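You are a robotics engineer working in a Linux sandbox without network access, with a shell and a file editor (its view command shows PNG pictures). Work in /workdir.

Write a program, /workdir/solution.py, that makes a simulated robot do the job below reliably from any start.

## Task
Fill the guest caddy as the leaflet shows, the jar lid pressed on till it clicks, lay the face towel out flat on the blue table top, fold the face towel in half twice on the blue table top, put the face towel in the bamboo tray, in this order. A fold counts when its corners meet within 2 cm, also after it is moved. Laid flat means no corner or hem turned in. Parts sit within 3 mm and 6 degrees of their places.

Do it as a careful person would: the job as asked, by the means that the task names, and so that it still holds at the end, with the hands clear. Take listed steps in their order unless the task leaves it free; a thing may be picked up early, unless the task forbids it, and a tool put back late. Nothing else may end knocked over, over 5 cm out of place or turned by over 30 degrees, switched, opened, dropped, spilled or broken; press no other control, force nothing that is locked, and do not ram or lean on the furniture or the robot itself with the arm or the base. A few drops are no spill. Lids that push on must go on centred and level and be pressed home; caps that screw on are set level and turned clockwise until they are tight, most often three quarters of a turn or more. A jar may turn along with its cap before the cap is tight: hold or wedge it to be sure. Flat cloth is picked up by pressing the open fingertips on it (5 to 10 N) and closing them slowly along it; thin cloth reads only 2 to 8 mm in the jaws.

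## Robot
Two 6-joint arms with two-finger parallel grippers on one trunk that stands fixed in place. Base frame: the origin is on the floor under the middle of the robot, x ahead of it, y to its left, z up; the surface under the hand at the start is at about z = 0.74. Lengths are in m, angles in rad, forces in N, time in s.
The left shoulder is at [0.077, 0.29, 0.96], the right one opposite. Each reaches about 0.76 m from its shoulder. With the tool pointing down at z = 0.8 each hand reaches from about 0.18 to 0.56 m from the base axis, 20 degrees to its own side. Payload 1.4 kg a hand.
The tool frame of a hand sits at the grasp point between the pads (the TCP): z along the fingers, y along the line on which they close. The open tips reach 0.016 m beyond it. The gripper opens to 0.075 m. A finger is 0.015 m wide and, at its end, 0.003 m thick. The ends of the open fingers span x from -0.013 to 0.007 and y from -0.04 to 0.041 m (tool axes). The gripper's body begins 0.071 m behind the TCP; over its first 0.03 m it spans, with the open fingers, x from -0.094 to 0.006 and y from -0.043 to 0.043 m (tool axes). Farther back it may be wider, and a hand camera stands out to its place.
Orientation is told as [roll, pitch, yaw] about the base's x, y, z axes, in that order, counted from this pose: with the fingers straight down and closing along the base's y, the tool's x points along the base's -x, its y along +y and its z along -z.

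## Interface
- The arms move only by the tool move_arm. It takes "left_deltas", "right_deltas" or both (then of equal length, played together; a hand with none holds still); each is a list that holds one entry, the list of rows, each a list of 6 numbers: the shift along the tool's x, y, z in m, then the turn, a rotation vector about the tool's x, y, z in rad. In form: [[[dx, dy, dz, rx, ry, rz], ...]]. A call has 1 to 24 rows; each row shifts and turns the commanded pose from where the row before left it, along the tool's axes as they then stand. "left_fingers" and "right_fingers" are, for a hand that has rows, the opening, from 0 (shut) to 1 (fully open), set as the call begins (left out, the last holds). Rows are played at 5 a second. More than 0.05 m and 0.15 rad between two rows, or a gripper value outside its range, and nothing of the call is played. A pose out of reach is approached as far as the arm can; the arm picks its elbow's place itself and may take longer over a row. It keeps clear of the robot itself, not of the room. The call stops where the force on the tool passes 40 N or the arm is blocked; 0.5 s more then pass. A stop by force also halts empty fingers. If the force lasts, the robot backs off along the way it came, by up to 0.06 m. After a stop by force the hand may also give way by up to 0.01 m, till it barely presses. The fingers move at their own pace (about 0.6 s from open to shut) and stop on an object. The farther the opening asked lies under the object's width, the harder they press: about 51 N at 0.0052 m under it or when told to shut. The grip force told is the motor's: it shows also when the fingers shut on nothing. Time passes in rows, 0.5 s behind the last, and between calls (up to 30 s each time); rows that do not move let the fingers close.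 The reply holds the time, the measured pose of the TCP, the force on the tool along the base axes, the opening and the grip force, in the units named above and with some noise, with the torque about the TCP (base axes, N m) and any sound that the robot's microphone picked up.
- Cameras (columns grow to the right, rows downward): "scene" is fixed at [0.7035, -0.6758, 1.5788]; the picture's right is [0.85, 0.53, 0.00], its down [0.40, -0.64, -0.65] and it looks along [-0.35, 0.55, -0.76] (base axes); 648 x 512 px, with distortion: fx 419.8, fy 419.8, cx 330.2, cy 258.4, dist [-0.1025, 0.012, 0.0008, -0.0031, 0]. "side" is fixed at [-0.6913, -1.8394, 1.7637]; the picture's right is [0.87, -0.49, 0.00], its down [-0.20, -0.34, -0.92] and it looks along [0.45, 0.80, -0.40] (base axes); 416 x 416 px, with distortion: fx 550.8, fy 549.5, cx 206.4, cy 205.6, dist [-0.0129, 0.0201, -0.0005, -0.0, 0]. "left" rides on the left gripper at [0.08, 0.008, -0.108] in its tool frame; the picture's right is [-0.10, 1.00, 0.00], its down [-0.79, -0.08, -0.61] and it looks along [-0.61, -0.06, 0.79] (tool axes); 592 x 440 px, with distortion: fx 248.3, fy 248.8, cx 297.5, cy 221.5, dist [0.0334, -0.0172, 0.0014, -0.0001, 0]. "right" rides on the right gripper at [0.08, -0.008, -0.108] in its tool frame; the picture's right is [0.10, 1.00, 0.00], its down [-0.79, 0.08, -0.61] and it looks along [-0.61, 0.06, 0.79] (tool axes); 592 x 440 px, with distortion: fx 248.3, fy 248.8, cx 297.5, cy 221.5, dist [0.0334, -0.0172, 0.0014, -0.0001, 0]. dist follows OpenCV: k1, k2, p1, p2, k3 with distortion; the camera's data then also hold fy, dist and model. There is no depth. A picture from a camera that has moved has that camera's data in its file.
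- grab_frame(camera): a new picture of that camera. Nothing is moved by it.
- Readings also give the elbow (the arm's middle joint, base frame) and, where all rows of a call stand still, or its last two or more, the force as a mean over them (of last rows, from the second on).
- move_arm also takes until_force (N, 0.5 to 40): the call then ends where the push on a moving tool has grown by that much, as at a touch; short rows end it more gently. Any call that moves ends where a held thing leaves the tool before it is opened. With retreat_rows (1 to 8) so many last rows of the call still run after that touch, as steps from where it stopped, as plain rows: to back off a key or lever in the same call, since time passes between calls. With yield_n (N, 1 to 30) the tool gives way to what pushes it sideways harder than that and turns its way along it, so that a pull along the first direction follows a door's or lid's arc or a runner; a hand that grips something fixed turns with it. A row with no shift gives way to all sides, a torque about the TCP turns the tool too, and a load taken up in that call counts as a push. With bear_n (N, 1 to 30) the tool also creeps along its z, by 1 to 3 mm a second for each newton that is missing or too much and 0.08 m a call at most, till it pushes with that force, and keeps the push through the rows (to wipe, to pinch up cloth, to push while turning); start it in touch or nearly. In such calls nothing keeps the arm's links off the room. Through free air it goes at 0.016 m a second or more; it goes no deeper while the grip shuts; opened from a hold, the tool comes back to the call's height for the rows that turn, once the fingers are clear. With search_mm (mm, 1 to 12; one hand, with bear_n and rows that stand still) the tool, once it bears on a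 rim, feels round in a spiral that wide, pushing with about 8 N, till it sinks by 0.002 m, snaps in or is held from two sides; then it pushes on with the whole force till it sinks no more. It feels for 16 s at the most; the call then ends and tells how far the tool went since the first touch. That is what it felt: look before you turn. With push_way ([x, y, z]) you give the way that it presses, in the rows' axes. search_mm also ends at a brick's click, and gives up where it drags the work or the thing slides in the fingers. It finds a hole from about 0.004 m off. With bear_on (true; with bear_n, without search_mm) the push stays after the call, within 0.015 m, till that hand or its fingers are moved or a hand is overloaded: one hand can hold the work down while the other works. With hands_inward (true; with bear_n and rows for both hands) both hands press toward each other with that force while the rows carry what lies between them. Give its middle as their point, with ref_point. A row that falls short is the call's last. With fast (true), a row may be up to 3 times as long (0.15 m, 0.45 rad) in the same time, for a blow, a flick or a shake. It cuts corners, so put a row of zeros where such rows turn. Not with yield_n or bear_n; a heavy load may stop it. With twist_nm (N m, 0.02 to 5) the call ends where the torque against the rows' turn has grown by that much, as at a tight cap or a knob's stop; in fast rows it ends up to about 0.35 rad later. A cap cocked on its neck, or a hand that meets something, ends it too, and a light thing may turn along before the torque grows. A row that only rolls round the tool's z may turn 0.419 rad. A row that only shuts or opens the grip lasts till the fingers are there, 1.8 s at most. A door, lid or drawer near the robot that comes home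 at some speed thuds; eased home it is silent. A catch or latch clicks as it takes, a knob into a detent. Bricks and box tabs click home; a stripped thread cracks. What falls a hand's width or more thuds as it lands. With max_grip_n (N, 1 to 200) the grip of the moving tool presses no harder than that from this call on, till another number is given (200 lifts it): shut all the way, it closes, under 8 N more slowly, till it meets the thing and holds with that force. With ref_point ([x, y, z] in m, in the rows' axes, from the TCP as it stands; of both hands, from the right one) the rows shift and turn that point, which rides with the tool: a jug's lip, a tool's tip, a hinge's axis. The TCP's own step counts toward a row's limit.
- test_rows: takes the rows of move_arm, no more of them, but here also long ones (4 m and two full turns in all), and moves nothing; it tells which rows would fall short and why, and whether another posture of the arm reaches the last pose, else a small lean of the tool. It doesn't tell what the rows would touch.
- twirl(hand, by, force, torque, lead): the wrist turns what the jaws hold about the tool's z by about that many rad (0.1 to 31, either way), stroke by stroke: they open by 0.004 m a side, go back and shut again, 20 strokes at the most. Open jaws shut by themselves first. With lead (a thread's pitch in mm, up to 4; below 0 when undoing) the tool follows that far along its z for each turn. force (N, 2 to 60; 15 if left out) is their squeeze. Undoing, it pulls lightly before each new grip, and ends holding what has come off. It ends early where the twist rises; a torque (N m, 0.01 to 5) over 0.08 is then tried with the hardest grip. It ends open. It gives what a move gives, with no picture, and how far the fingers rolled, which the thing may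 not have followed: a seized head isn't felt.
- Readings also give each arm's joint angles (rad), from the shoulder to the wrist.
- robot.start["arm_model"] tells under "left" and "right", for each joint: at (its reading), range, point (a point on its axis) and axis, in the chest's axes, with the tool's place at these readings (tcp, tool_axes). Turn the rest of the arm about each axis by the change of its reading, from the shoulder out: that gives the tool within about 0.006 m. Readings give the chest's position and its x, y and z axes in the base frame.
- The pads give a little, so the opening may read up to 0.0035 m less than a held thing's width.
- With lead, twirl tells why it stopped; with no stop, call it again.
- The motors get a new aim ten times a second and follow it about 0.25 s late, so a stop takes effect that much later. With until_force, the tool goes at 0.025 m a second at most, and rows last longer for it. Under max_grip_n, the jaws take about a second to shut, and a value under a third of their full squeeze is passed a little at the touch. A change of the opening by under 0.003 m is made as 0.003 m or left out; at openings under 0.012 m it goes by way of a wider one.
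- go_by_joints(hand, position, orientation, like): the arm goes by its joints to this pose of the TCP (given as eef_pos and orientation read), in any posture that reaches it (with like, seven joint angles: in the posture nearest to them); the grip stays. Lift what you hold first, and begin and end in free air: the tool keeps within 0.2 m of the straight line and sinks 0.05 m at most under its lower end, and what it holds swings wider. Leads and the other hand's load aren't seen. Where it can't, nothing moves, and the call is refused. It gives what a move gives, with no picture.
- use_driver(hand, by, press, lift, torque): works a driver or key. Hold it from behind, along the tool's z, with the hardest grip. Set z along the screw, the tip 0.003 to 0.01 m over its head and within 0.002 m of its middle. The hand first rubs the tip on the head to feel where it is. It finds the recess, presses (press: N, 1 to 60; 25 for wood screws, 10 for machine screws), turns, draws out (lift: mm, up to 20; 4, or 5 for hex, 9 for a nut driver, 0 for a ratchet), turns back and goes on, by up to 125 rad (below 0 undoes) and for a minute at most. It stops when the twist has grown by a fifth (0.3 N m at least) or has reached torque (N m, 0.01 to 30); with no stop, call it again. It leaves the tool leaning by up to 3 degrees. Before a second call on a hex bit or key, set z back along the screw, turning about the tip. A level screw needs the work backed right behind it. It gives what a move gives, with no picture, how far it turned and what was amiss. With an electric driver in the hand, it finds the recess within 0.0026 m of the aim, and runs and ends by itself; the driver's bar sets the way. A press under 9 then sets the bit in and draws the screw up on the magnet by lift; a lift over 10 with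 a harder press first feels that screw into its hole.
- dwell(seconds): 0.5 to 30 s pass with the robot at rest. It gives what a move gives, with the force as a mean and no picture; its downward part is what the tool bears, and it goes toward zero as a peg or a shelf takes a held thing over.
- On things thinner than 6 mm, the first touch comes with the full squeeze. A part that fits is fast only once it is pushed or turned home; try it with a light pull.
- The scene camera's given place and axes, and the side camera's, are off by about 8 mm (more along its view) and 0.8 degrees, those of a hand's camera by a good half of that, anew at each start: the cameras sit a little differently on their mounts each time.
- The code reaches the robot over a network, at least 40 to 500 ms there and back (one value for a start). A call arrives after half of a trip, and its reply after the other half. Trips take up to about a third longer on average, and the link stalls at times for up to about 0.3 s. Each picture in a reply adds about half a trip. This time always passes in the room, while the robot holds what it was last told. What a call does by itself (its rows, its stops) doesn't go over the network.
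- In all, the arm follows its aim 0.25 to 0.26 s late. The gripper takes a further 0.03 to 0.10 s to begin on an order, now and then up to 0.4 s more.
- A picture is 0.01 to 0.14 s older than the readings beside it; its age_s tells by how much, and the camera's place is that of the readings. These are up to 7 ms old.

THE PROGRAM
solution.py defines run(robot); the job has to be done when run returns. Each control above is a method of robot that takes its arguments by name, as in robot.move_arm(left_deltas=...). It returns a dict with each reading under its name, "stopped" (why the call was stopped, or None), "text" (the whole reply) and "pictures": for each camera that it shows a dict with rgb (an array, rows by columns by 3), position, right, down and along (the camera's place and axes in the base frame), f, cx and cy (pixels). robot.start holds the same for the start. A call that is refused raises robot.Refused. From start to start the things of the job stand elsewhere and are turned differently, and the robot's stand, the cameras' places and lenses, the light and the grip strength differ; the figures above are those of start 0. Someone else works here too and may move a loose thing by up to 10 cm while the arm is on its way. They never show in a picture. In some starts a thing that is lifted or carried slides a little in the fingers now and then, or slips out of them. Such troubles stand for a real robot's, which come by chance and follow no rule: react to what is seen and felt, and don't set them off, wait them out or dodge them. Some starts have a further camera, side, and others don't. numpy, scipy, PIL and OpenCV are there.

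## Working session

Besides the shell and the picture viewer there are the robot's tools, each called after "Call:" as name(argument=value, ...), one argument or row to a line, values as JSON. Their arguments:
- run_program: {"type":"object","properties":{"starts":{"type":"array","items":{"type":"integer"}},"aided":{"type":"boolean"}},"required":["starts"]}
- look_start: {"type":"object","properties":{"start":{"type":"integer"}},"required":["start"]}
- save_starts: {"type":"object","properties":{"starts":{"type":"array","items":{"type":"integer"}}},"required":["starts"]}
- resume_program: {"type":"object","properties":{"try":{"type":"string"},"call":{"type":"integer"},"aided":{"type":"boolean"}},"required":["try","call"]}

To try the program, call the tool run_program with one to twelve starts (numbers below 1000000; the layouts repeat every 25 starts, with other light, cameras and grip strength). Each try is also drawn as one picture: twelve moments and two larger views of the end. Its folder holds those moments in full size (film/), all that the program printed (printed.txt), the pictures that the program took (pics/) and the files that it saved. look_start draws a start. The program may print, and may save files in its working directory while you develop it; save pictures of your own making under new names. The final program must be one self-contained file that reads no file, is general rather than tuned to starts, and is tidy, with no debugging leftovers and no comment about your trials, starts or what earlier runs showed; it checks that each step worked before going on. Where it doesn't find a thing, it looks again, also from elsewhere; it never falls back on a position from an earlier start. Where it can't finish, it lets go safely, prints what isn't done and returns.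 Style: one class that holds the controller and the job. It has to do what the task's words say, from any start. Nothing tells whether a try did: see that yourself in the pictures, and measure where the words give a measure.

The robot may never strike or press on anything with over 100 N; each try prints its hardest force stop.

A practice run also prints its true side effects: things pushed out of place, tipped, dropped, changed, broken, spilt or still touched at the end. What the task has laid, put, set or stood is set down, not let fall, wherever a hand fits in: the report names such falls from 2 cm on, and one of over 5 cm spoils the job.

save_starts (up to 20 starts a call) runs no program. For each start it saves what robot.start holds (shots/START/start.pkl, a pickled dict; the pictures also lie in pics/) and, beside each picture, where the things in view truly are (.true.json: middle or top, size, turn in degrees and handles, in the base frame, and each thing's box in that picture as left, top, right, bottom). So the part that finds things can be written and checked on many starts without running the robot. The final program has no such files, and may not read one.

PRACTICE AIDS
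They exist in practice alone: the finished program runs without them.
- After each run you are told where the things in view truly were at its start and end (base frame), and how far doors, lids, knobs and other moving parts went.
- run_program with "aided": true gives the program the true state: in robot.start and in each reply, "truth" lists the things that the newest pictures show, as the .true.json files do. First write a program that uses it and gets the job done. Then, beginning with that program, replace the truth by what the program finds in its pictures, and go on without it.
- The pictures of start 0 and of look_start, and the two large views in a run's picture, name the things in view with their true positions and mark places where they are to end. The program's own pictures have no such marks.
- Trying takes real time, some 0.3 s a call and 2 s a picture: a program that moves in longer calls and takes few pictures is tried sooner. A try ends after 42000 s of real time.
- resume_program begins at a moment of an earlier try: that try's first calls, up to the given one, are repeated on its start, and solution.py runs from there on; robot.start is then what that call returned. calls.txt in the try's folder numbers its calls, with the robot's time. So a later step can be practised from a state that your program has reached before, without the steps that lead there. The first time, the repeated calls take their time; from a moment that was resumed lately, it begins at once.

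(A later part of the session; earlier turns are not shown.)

```bash
cd /workdir && ls && wc -l src/*.py dev/*.py
```

```text
__pycache__
dev
pics
runs
shots
solution.py
src
start0
view
    25 src/00_head.py
   125 src/10_geom.py
    63 src/20_shapes.py
   280 src/30_vision.py
   130 src/35_cloth.py
    86 src/37_body.py
   186 src/50_core.py
    93 src/55_move.py
    65 src/57_plan.py
    38 dev/base.py
    19 dev/cam.py
    34 dev/colstat.py
    33 dev/e1.py
    38 dev/e2.py
    47 dev/e3.py
    25 dev/errm.py
    39 dev/harness.py
     3 dev/ld.py
    54 dev/lib.py
    18 dev/montage.py
    10 dev/pics.py
     9 dev/t_a.py
    10 dev/t_cl.py
    40 dev/t_err.py
    25 dev/t_filt.py
    40 dev/t_fing.py
    13 dev/t_room.py
    18 dev/t_tr.py
    18 dev/t_tr2.py
    18 dev/t_tw.py
    87 dev/v0.py
    69 dev/x1.py
    99 dev/x2.py
    43 dev/x3.py
    30 dev/xc.py
    55 dev/xt.py
  1985 total
```

```bash
cd /workdir && cat src/00_head.py src/10_geom.py src/20_shapes.py
```

```text
"""Fills the guest caddy, then lays the face towel flat, folds it twice and puts it in the tray.

All poses are in the base frame.  The arms' readings and the cameras' mounts are a few degrees
off, so one Kalman filter learns their errors from the outlines of the caddy and the tray; each
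grasp and each insertion is then aimed from a picture taken just before it.
"""
from itertools import permutations, product
from types import SimpleNamespace as Record

import cv2
import numpy as np
from scipy.ndimage import gaussian_filter1d, maximum_filter1d
from scipy.spatial.distance import cdist
from scipy.spatial.transform import Rotation

TABLE = 0.74
SAFE = 0.885    # an empty hand with its TCP above this passes over all things
UP = np.array([0.0, 0.0, 1.0])
OPENING = 0.075
HANDS = ("left", "right")
SIDE = {"left": 1.0, "right": -1.0}


class Trouble(Exception):
    """A step that cannot be done as things stand."""


# ---------------------------------------------------------------------------- geometry

DOWN = np.diag([-1.0, 1.0, -1.0])


def rot(vector):
    return cv2.Rodrigues(np.array(vector, float))[0]


def rotvec(matrix):
    return Rotation.from_matrix(matrix).as_rotvec()


def yawed(angle):
    return rot([0.0, 0.0, angle])


def tool_axes(yaw=0.0, pitch=0.0, roll=0.0):
    """Axes of a hand that faces the way of yaw and whose fingers lean ahead by pitch."""
    return yawed(yaw) @ rot([0.0, -pitch, 0.0]) @ rot([roll, 0.0, 0.0]) @ DOWN


def heading(vector):
    return float(np.arctan2(vector[1], vector[0]))


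def wrap(angle, period=2 * np.pi):
    return (angle + period / 2) % period - period / 2


def norm(vector):
    return np.linalg.norm(vector, axis=-1)


def unit(vector):
    return vector / np.maximum(norm(vector), 1e-12)[..., None]


def skew(v):
    return np.array([[0.0, -v[2], v[1]], [v[2], 0.0, -v[0]], [-v[1], v[0], 0.0]])


def at(xy, z):
    return np.array([xy[0], xy[1], z], float)


def turned_left(xy):
    return np.stack([-xy[..., 1], xy[..., 0]], -1)


def ring(half_x, half_y, corner, z, count=32):
    """Points round a rectangle with rounded corners; a circle where all three sizes agree."""
    angles = (np.arange(count) + 0.5) * 2 * np.pi / count
    way = np.column_stack([np.cos(angles), np.sin(angles)])
    xy = np.sign(way) * [half_x - corner, half_y - corner] + corner * way
    return np.column_stack([xy, np.full(count, z)])


def circle(radius, z):
    return ring(radius, radius, radius, z)


def resampled(points, step, closed=True):
    """Evenly spread points along a polyline, and its direction at each."""
    ends = np.roll(points, -1, 0) if closed else points[1:]
    starts = points[:len(ends)]
    lengths = norm(ends - starts)
    run = np.concatenate([[0.0], np.cumsum(lengths)])
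    where = np.arange(step / 2, run[-1], step)
    i = np.searchsorted(run, where, side="right") - 1
    ways = unit(ends - starts)[i]
    return starts[i] + ways * (where - run[i])[:, None], ways


def chain(model, chest):
    """The arm's six joints as lines in the base frame."""
    used = [i for i, axis in enumerate(model["axis"]) if any(axis)]
    return Record(
        used=used, zero=np.array(model["at"])[used], limits=np.array(model["range"])[used],
        points=np.array(model["point"])[used] + chest, axes=unit(np.array(model["axis"])[used]),
        tcp=np.array(model["tcp"]) + chest, tool=rot(rotvec(np.array(model["tool_axes"]).T)))


def forward(arm, q):
    """TCP, tool axes, joint points and joint axes at the angles q."""
    turn, shift = np.eye(3), np.zeros(3)
    points, axes = np.empty((6, 3)), np.empty((6, 3))
    for i in range(6):
        points[i], axes[i] = turn @ arm.points[i] + shift, turn @ arm.axes[i]
        turn = turn @ rot(arm.axes[i] * (q[i] - arm.zero[i]))
        shift = points[i] - turn @ arm.points[i]
    return turn @ arm.tcp + shift, turn @ arm.tool, points, axes


def jacobian(tcp, points, axes):
    """Turn and shift of the TCP (six rows) for each joint (six columns)."""
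    return np.vstack([axes.T, np.cross(axes, tcp - points).T])


def inverse(arm, p, axes, q, margin=0.0):
    """Joint angles for a pose, starting from q, and by how much they miss it."""
    weight = np.array([0.3, 0.3, 0.3, 1.0, 1.0, 1.0])
    low, high = arm.limits[:, 0] + margin, arm.limits[:, 1] - margin
    miss = np.inf
    for _ in range(40):
        tcp, tool, points, lines = forward(arm, q)
        error = weight * np.concatenate([cv2.Rodrigues(axes @ tool.T)[0].ravel(), p - tcp])
        before, miss = miss, norm(error)
        if miss < 5e-5 or abs(before - miss) < 1e-3 * miss:
            break
        slope = weight[:, None] * jacobian(tcp, points, lines)
        step = np.linalg.solve(slope.T @ slope + 1e-4 * np.eye(6), slope.T @ error)
        q = np.clip(q + step * min(1.0, 0.5 / np.abs(step).max()), low, high)
    return q, miss


def reach(arm, p, axes, margin=0.0):
    """Like inverse, from the arm's usual posture turned towards the pose."""
    swing = heading(p - arm.points[0]) - heading(arm.tcp - arm.points[0])
    q = arm.zero.copy()
    q[0] += swing * arm.axes[0, 2]
    q[5] = wrap(q[5] + (heading(axes[:, 1]) - heading(arm.tool[:, 1]) - swing) * arm.axes[5, 2])
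    return inverse(arm, p, axes, q, margin)


# ---------------------------------------------------------------------------- the things

# Colours as log(red / green) and log(blue / green), counted from the table's, with their spread.
COLOURS = {
    "table": (0.0, 0.0, 0.075, 0.075), "white": (0.125, -0.16, 0.09, 0.11),
    "wood": (0.3, -0.53, 0.17, 0.24), "towel": (0.32, -1.15, 0.25, 0.33),
    "pink": (0.45, -0.04, 0.19, 0.16), "purple": (0.38, 0.38, 0.22, 0.22),
    "teal": (-0.65, -0.09, 0.42, 0.17), "green": (-0.28, -0.54, 0.22, 0.27),
}


def shape(colours, bodies, size, lines=(), period=None):
    """A thing as convex bodies (their corners), with edges that are bright on their left side.

    size is half its length along x and y, and its height; period is the least turn that
    leaves it looking the same, or None for a round thing.
    """
    edges = [resampled(line, 0.004) for line in lines] or [(np.empty((0, 3)), np.empty((0, 3)))]
    return Record(colours=colours, bodies=[np.vstack(body) for body in bodies], period=period,
                  size=np.array(size), edges=np.vstack([e[0] for e in edges]),
                  ways=np.vstack([e[1] for e in edges]))


# Where each part belongs: along the caddy's y, and the height of its foot over the table.
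SEATS = {"dish": (-0.0315, 0.008), "soap": (-0.0315, 0.022), "jar": (0.0335, 0.008),
         "lid": (0.0335, 0.050), "bottle": (-0.0945, 0.008), "mug": (0.0935, 0.008)}
RECESSES = {"dish": (0.0367, 0.0267, 0.0005), "jar": (0.0226,) * 3, "bottle": (0.0167,) * 3,
            "mug": (0.0247,) * 3}
SHAPES = {
    "caddy": shape(["wood"], [[ring(0.048, 0.13, 0.0, z, 4) for z in (0.0, 0.022)]],
                   (0.048, 0.13, 0.022), period=2 * np.pi,
                   lines=[ring(0.048, 0.13, 0.0, 0.022, 4)]
                   + [ring(*size, 0.0205)[::-1] + [0, SEATS[part][0], 0]
                      for part, size in RECESSES.items()]),
    "tray": shape(["wood"], [[ring(0.105, 0.105, 0.011, z) for z in (0.0, 0.022)]],
                  (0.105, 0.105, 0.022), period=np.pi / 2,
                  lines=[ring(0.105, 0.105, 0.011, 0.022), ring(0.1, 0.1, 0.007, 0.022)[::-1]]),
    "dish": shape(["white"], [[ring(0.036, 0.026, 0.003, z, 16) for z in (0.001, 0.0255)]],
                  (0.036, 0.026, 0.026), period=np.pi),
    "soap": shape(["pink"], [[ring(0.028 - d, 0.0185 - d, 0.005 - d, z, 16) for d, z in
                              ((0.003, 0.0), (0.0, 0.004), (0.0, 0.018), (0.003, 0.022))]],
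                  (0.028, 0.0185, 0.022), period=np.pi),
    "jar": shape(["white"], [[circle(0.0218, 0.001), circle(0.0218, 0.043)],
                             [circle(0.0195, 0.043), circle(0.0195, 0.054)]],
                 (0.022, 0.022, 0.054)),
    "lid": shape(["purple"], [[circle(0.023, 0.0), circle(0.023, 0.015)]], (0.023, 0.023, 0.015)),
    "bottle": shape(["green", "white"], [[circle(0.0158, 0.0), circle(0.0158, 0.066)],
                                         [circle(0.01, 0.07), circle(0.01, 0.089)]],
                    (0.016, 0.016, 0.089)),
    "mug": shape(["teal"], [[circle(0.024, 0.0), circle(0.027, 0.085)]], (0.027, 0.027, 0.085)),
}

# The open finger on the side of +y as its camera sees it: up the back, over the tip, down the pad.
FINGER_LINE = np.array([
    [0.006, 0.0523, -0.0289], [0.006, 0.0478, -0.0189], [0.006, 0.0444, -0.0089],
    [0.006, 0.0428, 0.0011], [0.007, 0.0401, 0.0111], [0.0072, 0.0375, 0.0111],
    [-0.007, 0.0375, 0.0111], [-0.0146, 0.0375, 0.0031], [-0.0275, 0.0376, -0.0149]])


def on_table(x, y):
    return 0.12 < x < 0.85 and -0.8 < y < 0.7
```

```bash
cd /workdir && cat src/50_core.py src/55_move.py src/57_plan.py
```

```text
# ---------------------------------------------------------------------------- the controller

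# What the filter holds.  For each arm: the lasting and the passing errors of its joint readings,
# the turn and shift of its camera on the mount, and the shift of the whole arm.  Then x, y and
# yaw of the caddy and of the tray.
LASTING = {"left": np.arange(0, 6), "right": np.arange(21, 27)}
PASSING = {"left": np.arange(6, 12), "right": np.arange(27, 33)}
MOUNT = {"left": np.arange(12, 18), "right": np.arange(33, 39)}
SHIFT = {"left": np.arange(18, 21), "right": np.arange(39, 42)}
LANDMARK = {"caddy": np.arange(42, 45), "tray": np.arange(45, 48)}
PASSING_SPREAD = np.array([0.0015, 0.002, 0.002, 0.002, 0.002, 0.003])

STIFFNESS = np.array([80.0, 80.0, 80.0, 40.0, 10.0, 10.0])   # of the joints, N m per rad
LAG = np.array([0.005, 0.012, 0.008, 0.008, 0.006, 0.006])   # of a joint behind its aim, rad


class GuestCaddyJob:
    """The robot's controller, and the job in terms of it."""

    def __init__(self, robot):
        self.robot, self.reading = robot, robot.start
        chest = np.array(robot.start["chest position"])
        self.arms = {hand: chain(robot.start["arm_model"][hand], chest) for hand in HANDS}
        self.aims = {hand: self.angles(hand) for hand in HANDS}
        self.last_seen = dict(self.aims)
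        self.mean, self.spread = np.zeros(48), np.zeros((48, 48))
        self.cameras, self.table = {}, {}
        for hand in HANDS:
            self.reset(LASTING[hand], [0.02, 0.02, 0.025, 0.05, 0.05, 0.05])
            self.reset(SHIFT[hand], [0.003] * 3)
            # The readings put the TCP within millimetres, so the two errors largely cancel there.
            tcp, _, *joints = forward(self.arms[hand], self.aims[hand])
            tie = np.eye(len(self.mean))
            tie[np.ix_(SHIFT[hand], LASTING[hand])] = -jacobian(tcp, *joints)[3:]
            self.spread = tie @ self.spread @ tie.T
            self.reset(PASSING[hand], PASSING_SPREAD)
            self.reset(MOUNT[hand], [0.008] * 3 + [0.005] * 3)
            view = make_view(robot.start["pictures"][hand])
            p, axes = self.read_pose(hand)
            self.cameras[hand] = ((view.place - p) @ axes, view.axes @ axes)
            self.table[hand] = np.array([130.0, 145.0, 160.0])
        self.fingers_seen = set()
        self.things = {}
        self.held = {}
        self.fixed = [STAND, TRUNK]
        self.table_front = None

    # ------------------------------------------------------------------------ where the arms are

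    def read_pose(self, hand):
        turn = Rotation.from_euler("xyz", self.reading[hand + "_orientation"])
        return np.array(self.reading[hand + "_eef_pos"]), turn.as_matrix() @ DOWN

    def angles(self, hand, pose=None):
        """The joint angles that go with a pose as it is read, by default the present one."""
        arm = self.arms[hand]
        near = np.array(self.reading[hand + "_joint angles"])[arm.used]
        return inverse(arm, *(pose or self.read_pose(hand)), near, margin=-0.1)[0]

    def true_arm(self, hand):
        """The chain that turns the angles read into the true pose."""
        arm, shift = self.arms[hand], self.mean[SHIFT[hand]]
        zero = arm.zero - self.mean[LASTING[hand]] - self.mean[PASSING[hand]]
        return Record(**{**vars(arm), "zero": zero, "points": arm.points + shift,
                         "tcp": arm.tcp + shift})

    def pose(self, hand):
        """The TCP and the tool's axes as they truly are."""
        return forward(self.true_arm(hand), self.angles(hand))[:2]

    def reset(self, entries, spread, mean=0.0):
        self.spread[entries, :] = self.spread[:, entries] = 0.0
        self.spread[entries, entries] = np.square(spread)
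        self.mean[entries] = mean

    def learn(self, slope, before, fit):
        """Takes a fit into the filter; before is the covariance that the fit began with."""
        gain = self.spread @ slope.T @ np.linalg.inv(before)
        self.mean += gain @ fit.twist
        self.spread -= gain @ (before - fit.spread) @ gain.T
        self.spread = (self.spread + self.spread.T) / 2
        for name, entries in LANDMARK.items():
            if name in self.things:
                x, y, yaw = self.mean[entries]
                self.things[name] = Record(p=np.array([x, y, TABLE]), axes=yawed(yaw))

    def place_camera(self, view):
        """Gives a hand's view the place that its camera truly had, as far as that is known."""
        view.tcp, view.tool, *view.joints = forward(self.true_arm(view.hand), view.angles)
        (place, axes), mount = self.cameras[view.hand], self.mean[MOUNT[view.hand]]
        view.place = view.tcp + view.tool @ (place + mount[3:])
        view.axes = axes @ rot(mount[:3]).T @ view.tool.T

    def view_slope(self, view, p, rides=False):
        """How the filter's entries turn and shift a thing at p in the view."""
        slope, hand = np.zeros((6, len(self.mean))), view.hand
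        slope[:3, MOUNT[hand][:3]] = slope[3:, MOUNT[hand][3:]] = -view.tool
        slope[3:, MOUNT[hand][:3]] = skew(p - view.place) @ view.tool
        if not rides:
            slope[:, LASTING[hand]] = slope[:, PASSING[hand]] = -jacobian(p, *view.joints)
            slope[3:, SHIFT[hand]] = -np.eye(3)
        return slope

    # ------------------------------------------------------------------------ looking

    def look(self, hand):
        """A new picture from a hand, with all that it tells of the arm's errors taken in."""
        view = make_view(self.robot.grab_frame(camera=hand)["pictures"][hand])
        place, axes = self.cameras[hand]
        tool = view.axes.T @ axes
        view.hand, view.angles = hand, self.angles(hand, (view.place - tool @ place, tool))
        kept = np.exp(-np.abs(view.angles - self.last_seen[hand]).max() / 0.3)
        entries = PASSING[hand]
        self.mean[entries] *= kept
        self.spread[entries, :] *= kept
        self.spread[:, entries] *= kept
        self.spread[entries, entries] += (1.05 - kept ** 2) * PASSING_SPREAD ** 2
        self.last_seen[hand] = view.angles
        self.place_camera(view)
        colour = table_colour(view)
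        self.table[hand] = self.table[hand] if colour is None else colour
        balance(view, self.table[hand])
        if hand not in self.fingers_seen and self.reading[hand + "_opening"] > 0.074:
            self.see_fingers(view)
        view.own = hand_mask(view, self.reading[hand + "_opening"])
        view.landmarks = [name for name in LANDMARK if self.see_landmark(view, name)]
        return view

    def see_fingers(self, view):
        slope = self.view_slope(view, view.tcp, rides=True)
        before = slope @ self.spread @ slope.T + np.diag([0.004] * 3 + [0.0005] * 3) ** 2
        fit = fit_fingers(view, view.tcp, view.tool, before)
        if fit.share > 0.8:
            self.learn(slope, before, fit)
            self.place_camera(view)
            self.fingers_seen.add(view.hand)

    def covered(self, view, *but):
        """Mask of what hides other things in the view: the robot and the parts."""
        things = [(name, thing.p, thing.axes) for name, thing in self.things.items()
                  if name in SEATS and name not in but and name not in self.held]
        for name, grip in self.held.items():
            if name not in but and grip.hand == view.hand:
                things.append((name, view.tcp + view.tool @ grip.p, view.tool @ grip.axes))
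        return hidden_by(view, things)

    def see_landmark(self, view, name):
        """Fits the caddy or the tray where it is known to be; failing that, wherever it shows."""
        hidden, entries = self.covered(view), LANDMARK[name]
        mask = colour_mask(view, SHAPES[name].colours)
        if name in self.things:
            thing = self.things[name]
            if overlap(view, name, mask, hidden, thing.p, thing.axes)[1] < 0.3:
                return False
            self.spread[entries, entries] += np.square([0.0002, 0.0002, 0.001])
            found = locate(view, name, [self.mean[entries]], hidden)
            if found and self.fit_landmark(view, name, hidden, found):
                return True
        found = locate(view, name, blob_seeds(view, name, hidden, on_table), hidden)
        if found is None or found.score < 0.45:
            return False
        saved = self.mean.copy(), self.spread.copy(), dict(self.things)
        yaw = wrap(heading(found.axes[:, 0]), min(SHAPES[name].period, np.pi))
        for half_turn in (0.0, np.pi)[:1 + (name == "caddy")]:
            found.axes = yawed(yaw + half_turn)
            self.reset(entries, [0.1, 0.1, 0.3], [*found.p[:2], yaw + half_turn])
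            self.things[name] = found
            if self.fit_landmark(view, name, hidden, found, least=130):
                return True
        self.mean, self.spread, self.things = saved
        return False

    def fit_landmark(self, view, name, hidden, start, least=50):
        thing = self.things[name]
        slope = self.view_slope(view, thing.p)
        slope[[3, 4, 2], LANDMARK[name]] = 1.0
        before = slope @ self.spread @ slope.T + np.diag([0.001] * 3 + [0.0002] * 3) ** 2
        fit = fit_thing(view, name, thing.p, thing.axes, before, hidden, start)
        surprise = fit.twist @ np.linalg.solve(before, fit.twist)
        if fit.share < 0.6 or fit.count < least or surprise > 60:
            return False
        self.learn(slope, before, fit)
        self.place_camera(view)
        return True

    # ------------------------------------------------------------------------ moving

    def play(self, aims, fingers=None, **options):
        """Takes the hands' aims through lists of joint angles, one row each; tells of a stop."""
        aims = {hand: np.array([self.aims[hand], *angles]) for hand, angles in aims.items()}
        while True:
            rows = {hand: self.rows(hand, angles) for hand, angles in aims.items()}
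            long = np.any([(norm(r[:, :3]) > 0.048) | (norm(r[:, 3:]) > 0.145)
                           for r in rows.values()], 0)
            if not long.any():
                break
            i = np.flatnonzero(long)
            aims = {hand: np.insert(q, i + 1, (q[i] + q[i + 1]) / 2, 0) for hand, q in aims.items()}
        for hand, opening in (fingers or {}).items():
            options[hand + "_fingers"] = float(np.clip(opening / OPENING, 0.0, 1.0))
        for first in range(0, len(long), 24):
            for hand in aims:
                options[hand + "_deltas"] = [rows[hand][first:first + 24].tolist()]
            self.reading = self.robot.move_arm(**options)
            for hand in aims:
                self.aims[hand] = aims[hand][:first + 25][-1]
                self.sync(hand, self.reading["stopped"] or "bear_n" in options)
            if self.reading["stopped"]:
                break
        return self.reading["stopped"]

    def rows(self, hand, angles):
        poses = [forward(self.arms[hand], q)[:2] for q in angles]
        return np.array([[*(p2 - p1) @ axes1, *rotvec(axes1.T @ axes2)]
                         for (p1, axes1), (p2, axes2) in zip(poses, poses[1:])])

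    def sync(self, hand, lost):
        """Checks the aim against the force read, which is the joints' pull towards it."""
        q = self.angles(hand)
        tcp, _, *joints = forward(self.arms[hand], q)
        wrench = np.concatenate([self.reading[hand + "_moment"], self.force(hand)])
        told = q - wrench @ jacobian(tcp, *joints) / STIFFNESS
        self.told = told
        if lost:
            self.aims[hand] = told

    def force(self, hand):
        return np.array(self.reading.get(hand + "_mean force", self.reading[hand + "_wrist_force"]))

    def route(self, hand, poses, counts):
        """Joint angles along straight lines through true poses, in so many steps each."""
        arm, q = self.true_arm(hand), self.angles(hand)
        here, angles = forward(arm, q)[0], [q]
        for (p, axes), count in zip(poses, counts):
            begin, (end, miss) = angles[-1], reach(arm, p, axes, 0.02)
            if miss > 0.004:
                raise Trouble(f"the {hand} hand cannot reach {np.round(p, 3)}")
            there = forward(arm, end)[0]
            for share in np.arange(1, count + 1) / count:
                q = begin + share * (end - begin)
                angles.append(inverse(arm, here + share * (there - here), forward(arm, q)[1], q,
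                                      0.02)[0])
            here = there
        return np.array(angles)

    def move(self, paths, step=0.035, press=0.0, rest=0, **options):
        """Moves hands through their lists of true poses, ahead of the joints' friction.

        With press they then push down with that force; rest adds rows that stand still.
        """
        counts = []
        for hand, poses in paths.items():
            stops = [self.pose(hand), *poses]
            counts.append([max(1.0, norm(p2 - p1) / step, norm(rotvec(axes2 @ axes1.T)) / 0.12)
                           for (p1, axes1), (p2, axes2) in zip(stops, stops[1:])])
        counts = np.ceil(np.max(counts, 0) - 1e-3).astype(int)
        aims = {}
        for hand, poses in paths.items():
            angles = self.route(hand, poses, counts)
            lag, aims[hand] = np.clip(self.aims[hand] - angles[0], -LAG, LAG), []
            for before, q in zip(angles, angles[1:]):
                lag = np.clip(lag + 4 * (q - before), -LAG, LAG)
                aims[hand].append(q + lag)
            if press:
                tcp, _, *joints = forward(self.arms[hand], angles[-1])
                push = -press * jacobian(tcp, *joints)[5] / STIFFNESS
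                aims[hand] += [aims[hand][-1] + push * share for share in (0.34, 0.67, 1.0)]
            aims[hand] += aims[hand][-1:] * rest
        return self.play(aims, **options)

    def go(self, hand, *poses, opening=None, **options):
        fingers = None if opening is None else {hand: opening}
        return self.move({hand: poses}, fingers=fingers, **options)

    def grip(self, openings, rows=3, **options):
        """Opens or shuts fingers while the hands stand still."""
        return self.play({hand: [self.aims[hand]] * rows for hand in openings}, openings, **options)

    # ------------------------------------------------------------------------ choosing poses

    def solids(self, *but):
        return self.fixed + [solid_of(name, thing) for name, thing in self.things.items()
                             if name not in but and name not in self.held]

    def reaches(self, hand, *poses):
        """Whether the arm takes these poses with something to spare."""
        arm = self.true_arm(hand)
        for p, axes in poses:
            outward = 0.012 * unit(p - arm.points[1])
            if reach(arm, p + outward, axes, 0.08)[1] > 5e-4:
                return False
        return True

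    def arm_balls(self, hand, pose, opening):
        """Points on the hand and along the arm at a pose, and the radius round each."""
        arm = self.true_arm(hand)
        joints = forward(arm, reach(arm, *pose)[0])[2]
        links, points = resampled(joints[1:], 0.025, closed=False)[0], hand_points(*pose, opening)
        return np.vstack([links, points]), np.repeat([0.045, 0.004], [len(links), len(points)])

    def apart(self, poses, opening=OPENING):
        """The gap between the two arms at these poses."""
        (left, left_radii), (right, right_radii) = (self.arm_balls(hand, poses[hand], opening)
                                                    for hand in HANDS)
        return (cdist(left, right) - left_radii[:, None] - right_radii).min()

    def bearing(self, hand, p):
        return heading(at(p, 0.0) - self.arms[hand].points[0])

    def vantage(self, hand, points, yaws=(0.0, 0.4, -0.4, 0.8, -0.8, 1.2, -1.2), least=0.2):
        """A pose near and steep from which the hand's camera shows the points above its fingers."""
        points = np.atleast_2d(points)
        place, camera = self.cameras[hand]
        options = product(np.arange(least, 0.56, 0.025), (0.0, 0.12, 0.25, 0.4, 0.55), yaws)
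        for far, pitch, yaw in sorted(options, key=lambda o: o[0] + 0.2 * o[1] + 0.04 * abs(o[2])):
            axes = tool_axes(yaw, pitch)
            eye = points.mean(0) - far * axes @ unit(np.array([-0.33, 0.0, 1.0]))
            local = (points - eye) @ axes @ camera.T
            x, y = (local[:, :2] / local[:, 2:]).T
            pose = eye - axes @ place, axes
            if (np.abs(x).max() < 1.05 and y.min() > -0.84 and y.max() < -0.13
                    and pose[0][2] > SAFE and self.reaches(hand, pose)
                    and gap(hand_points(*pose, OPENING), self.solids()) > 0.025):
                return pose
        return None

    def rest_pose(self, hand):
        return np.array([0.29, SIDE[hand] * 0.4, 0.99]), tool_axes(SIDE[hand] * 0.2, 0.05)

    def see_room(self, views):
        """Finds the table's front edge and the leaflet."""
        table, known = plan_map(views, [colour_mask(view, ["table"]) for view in views], TABLE)
        white, _ = plan_map(views, [colour_mask(view, ["white"]) for view in views], TABLE)
        beyond, _ = plan_map(views, [view.light < -0.45 for view in views], TABLE)
        ahead = PLAN[..., 0] - self.things["caddy"].p[0]
        front = straight_edge(beyond * (ahead < -0.1), table)
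        leaflet = straight_edge(table * (ahead > 0.0), white)
        if front is not None:
            self.table_front = front[:, 0].max()
        if leaflet is not None:
            self.fixed = [STAND, TRUNK, leaflet_solid(leaflet)]
        return front, leaflet
```

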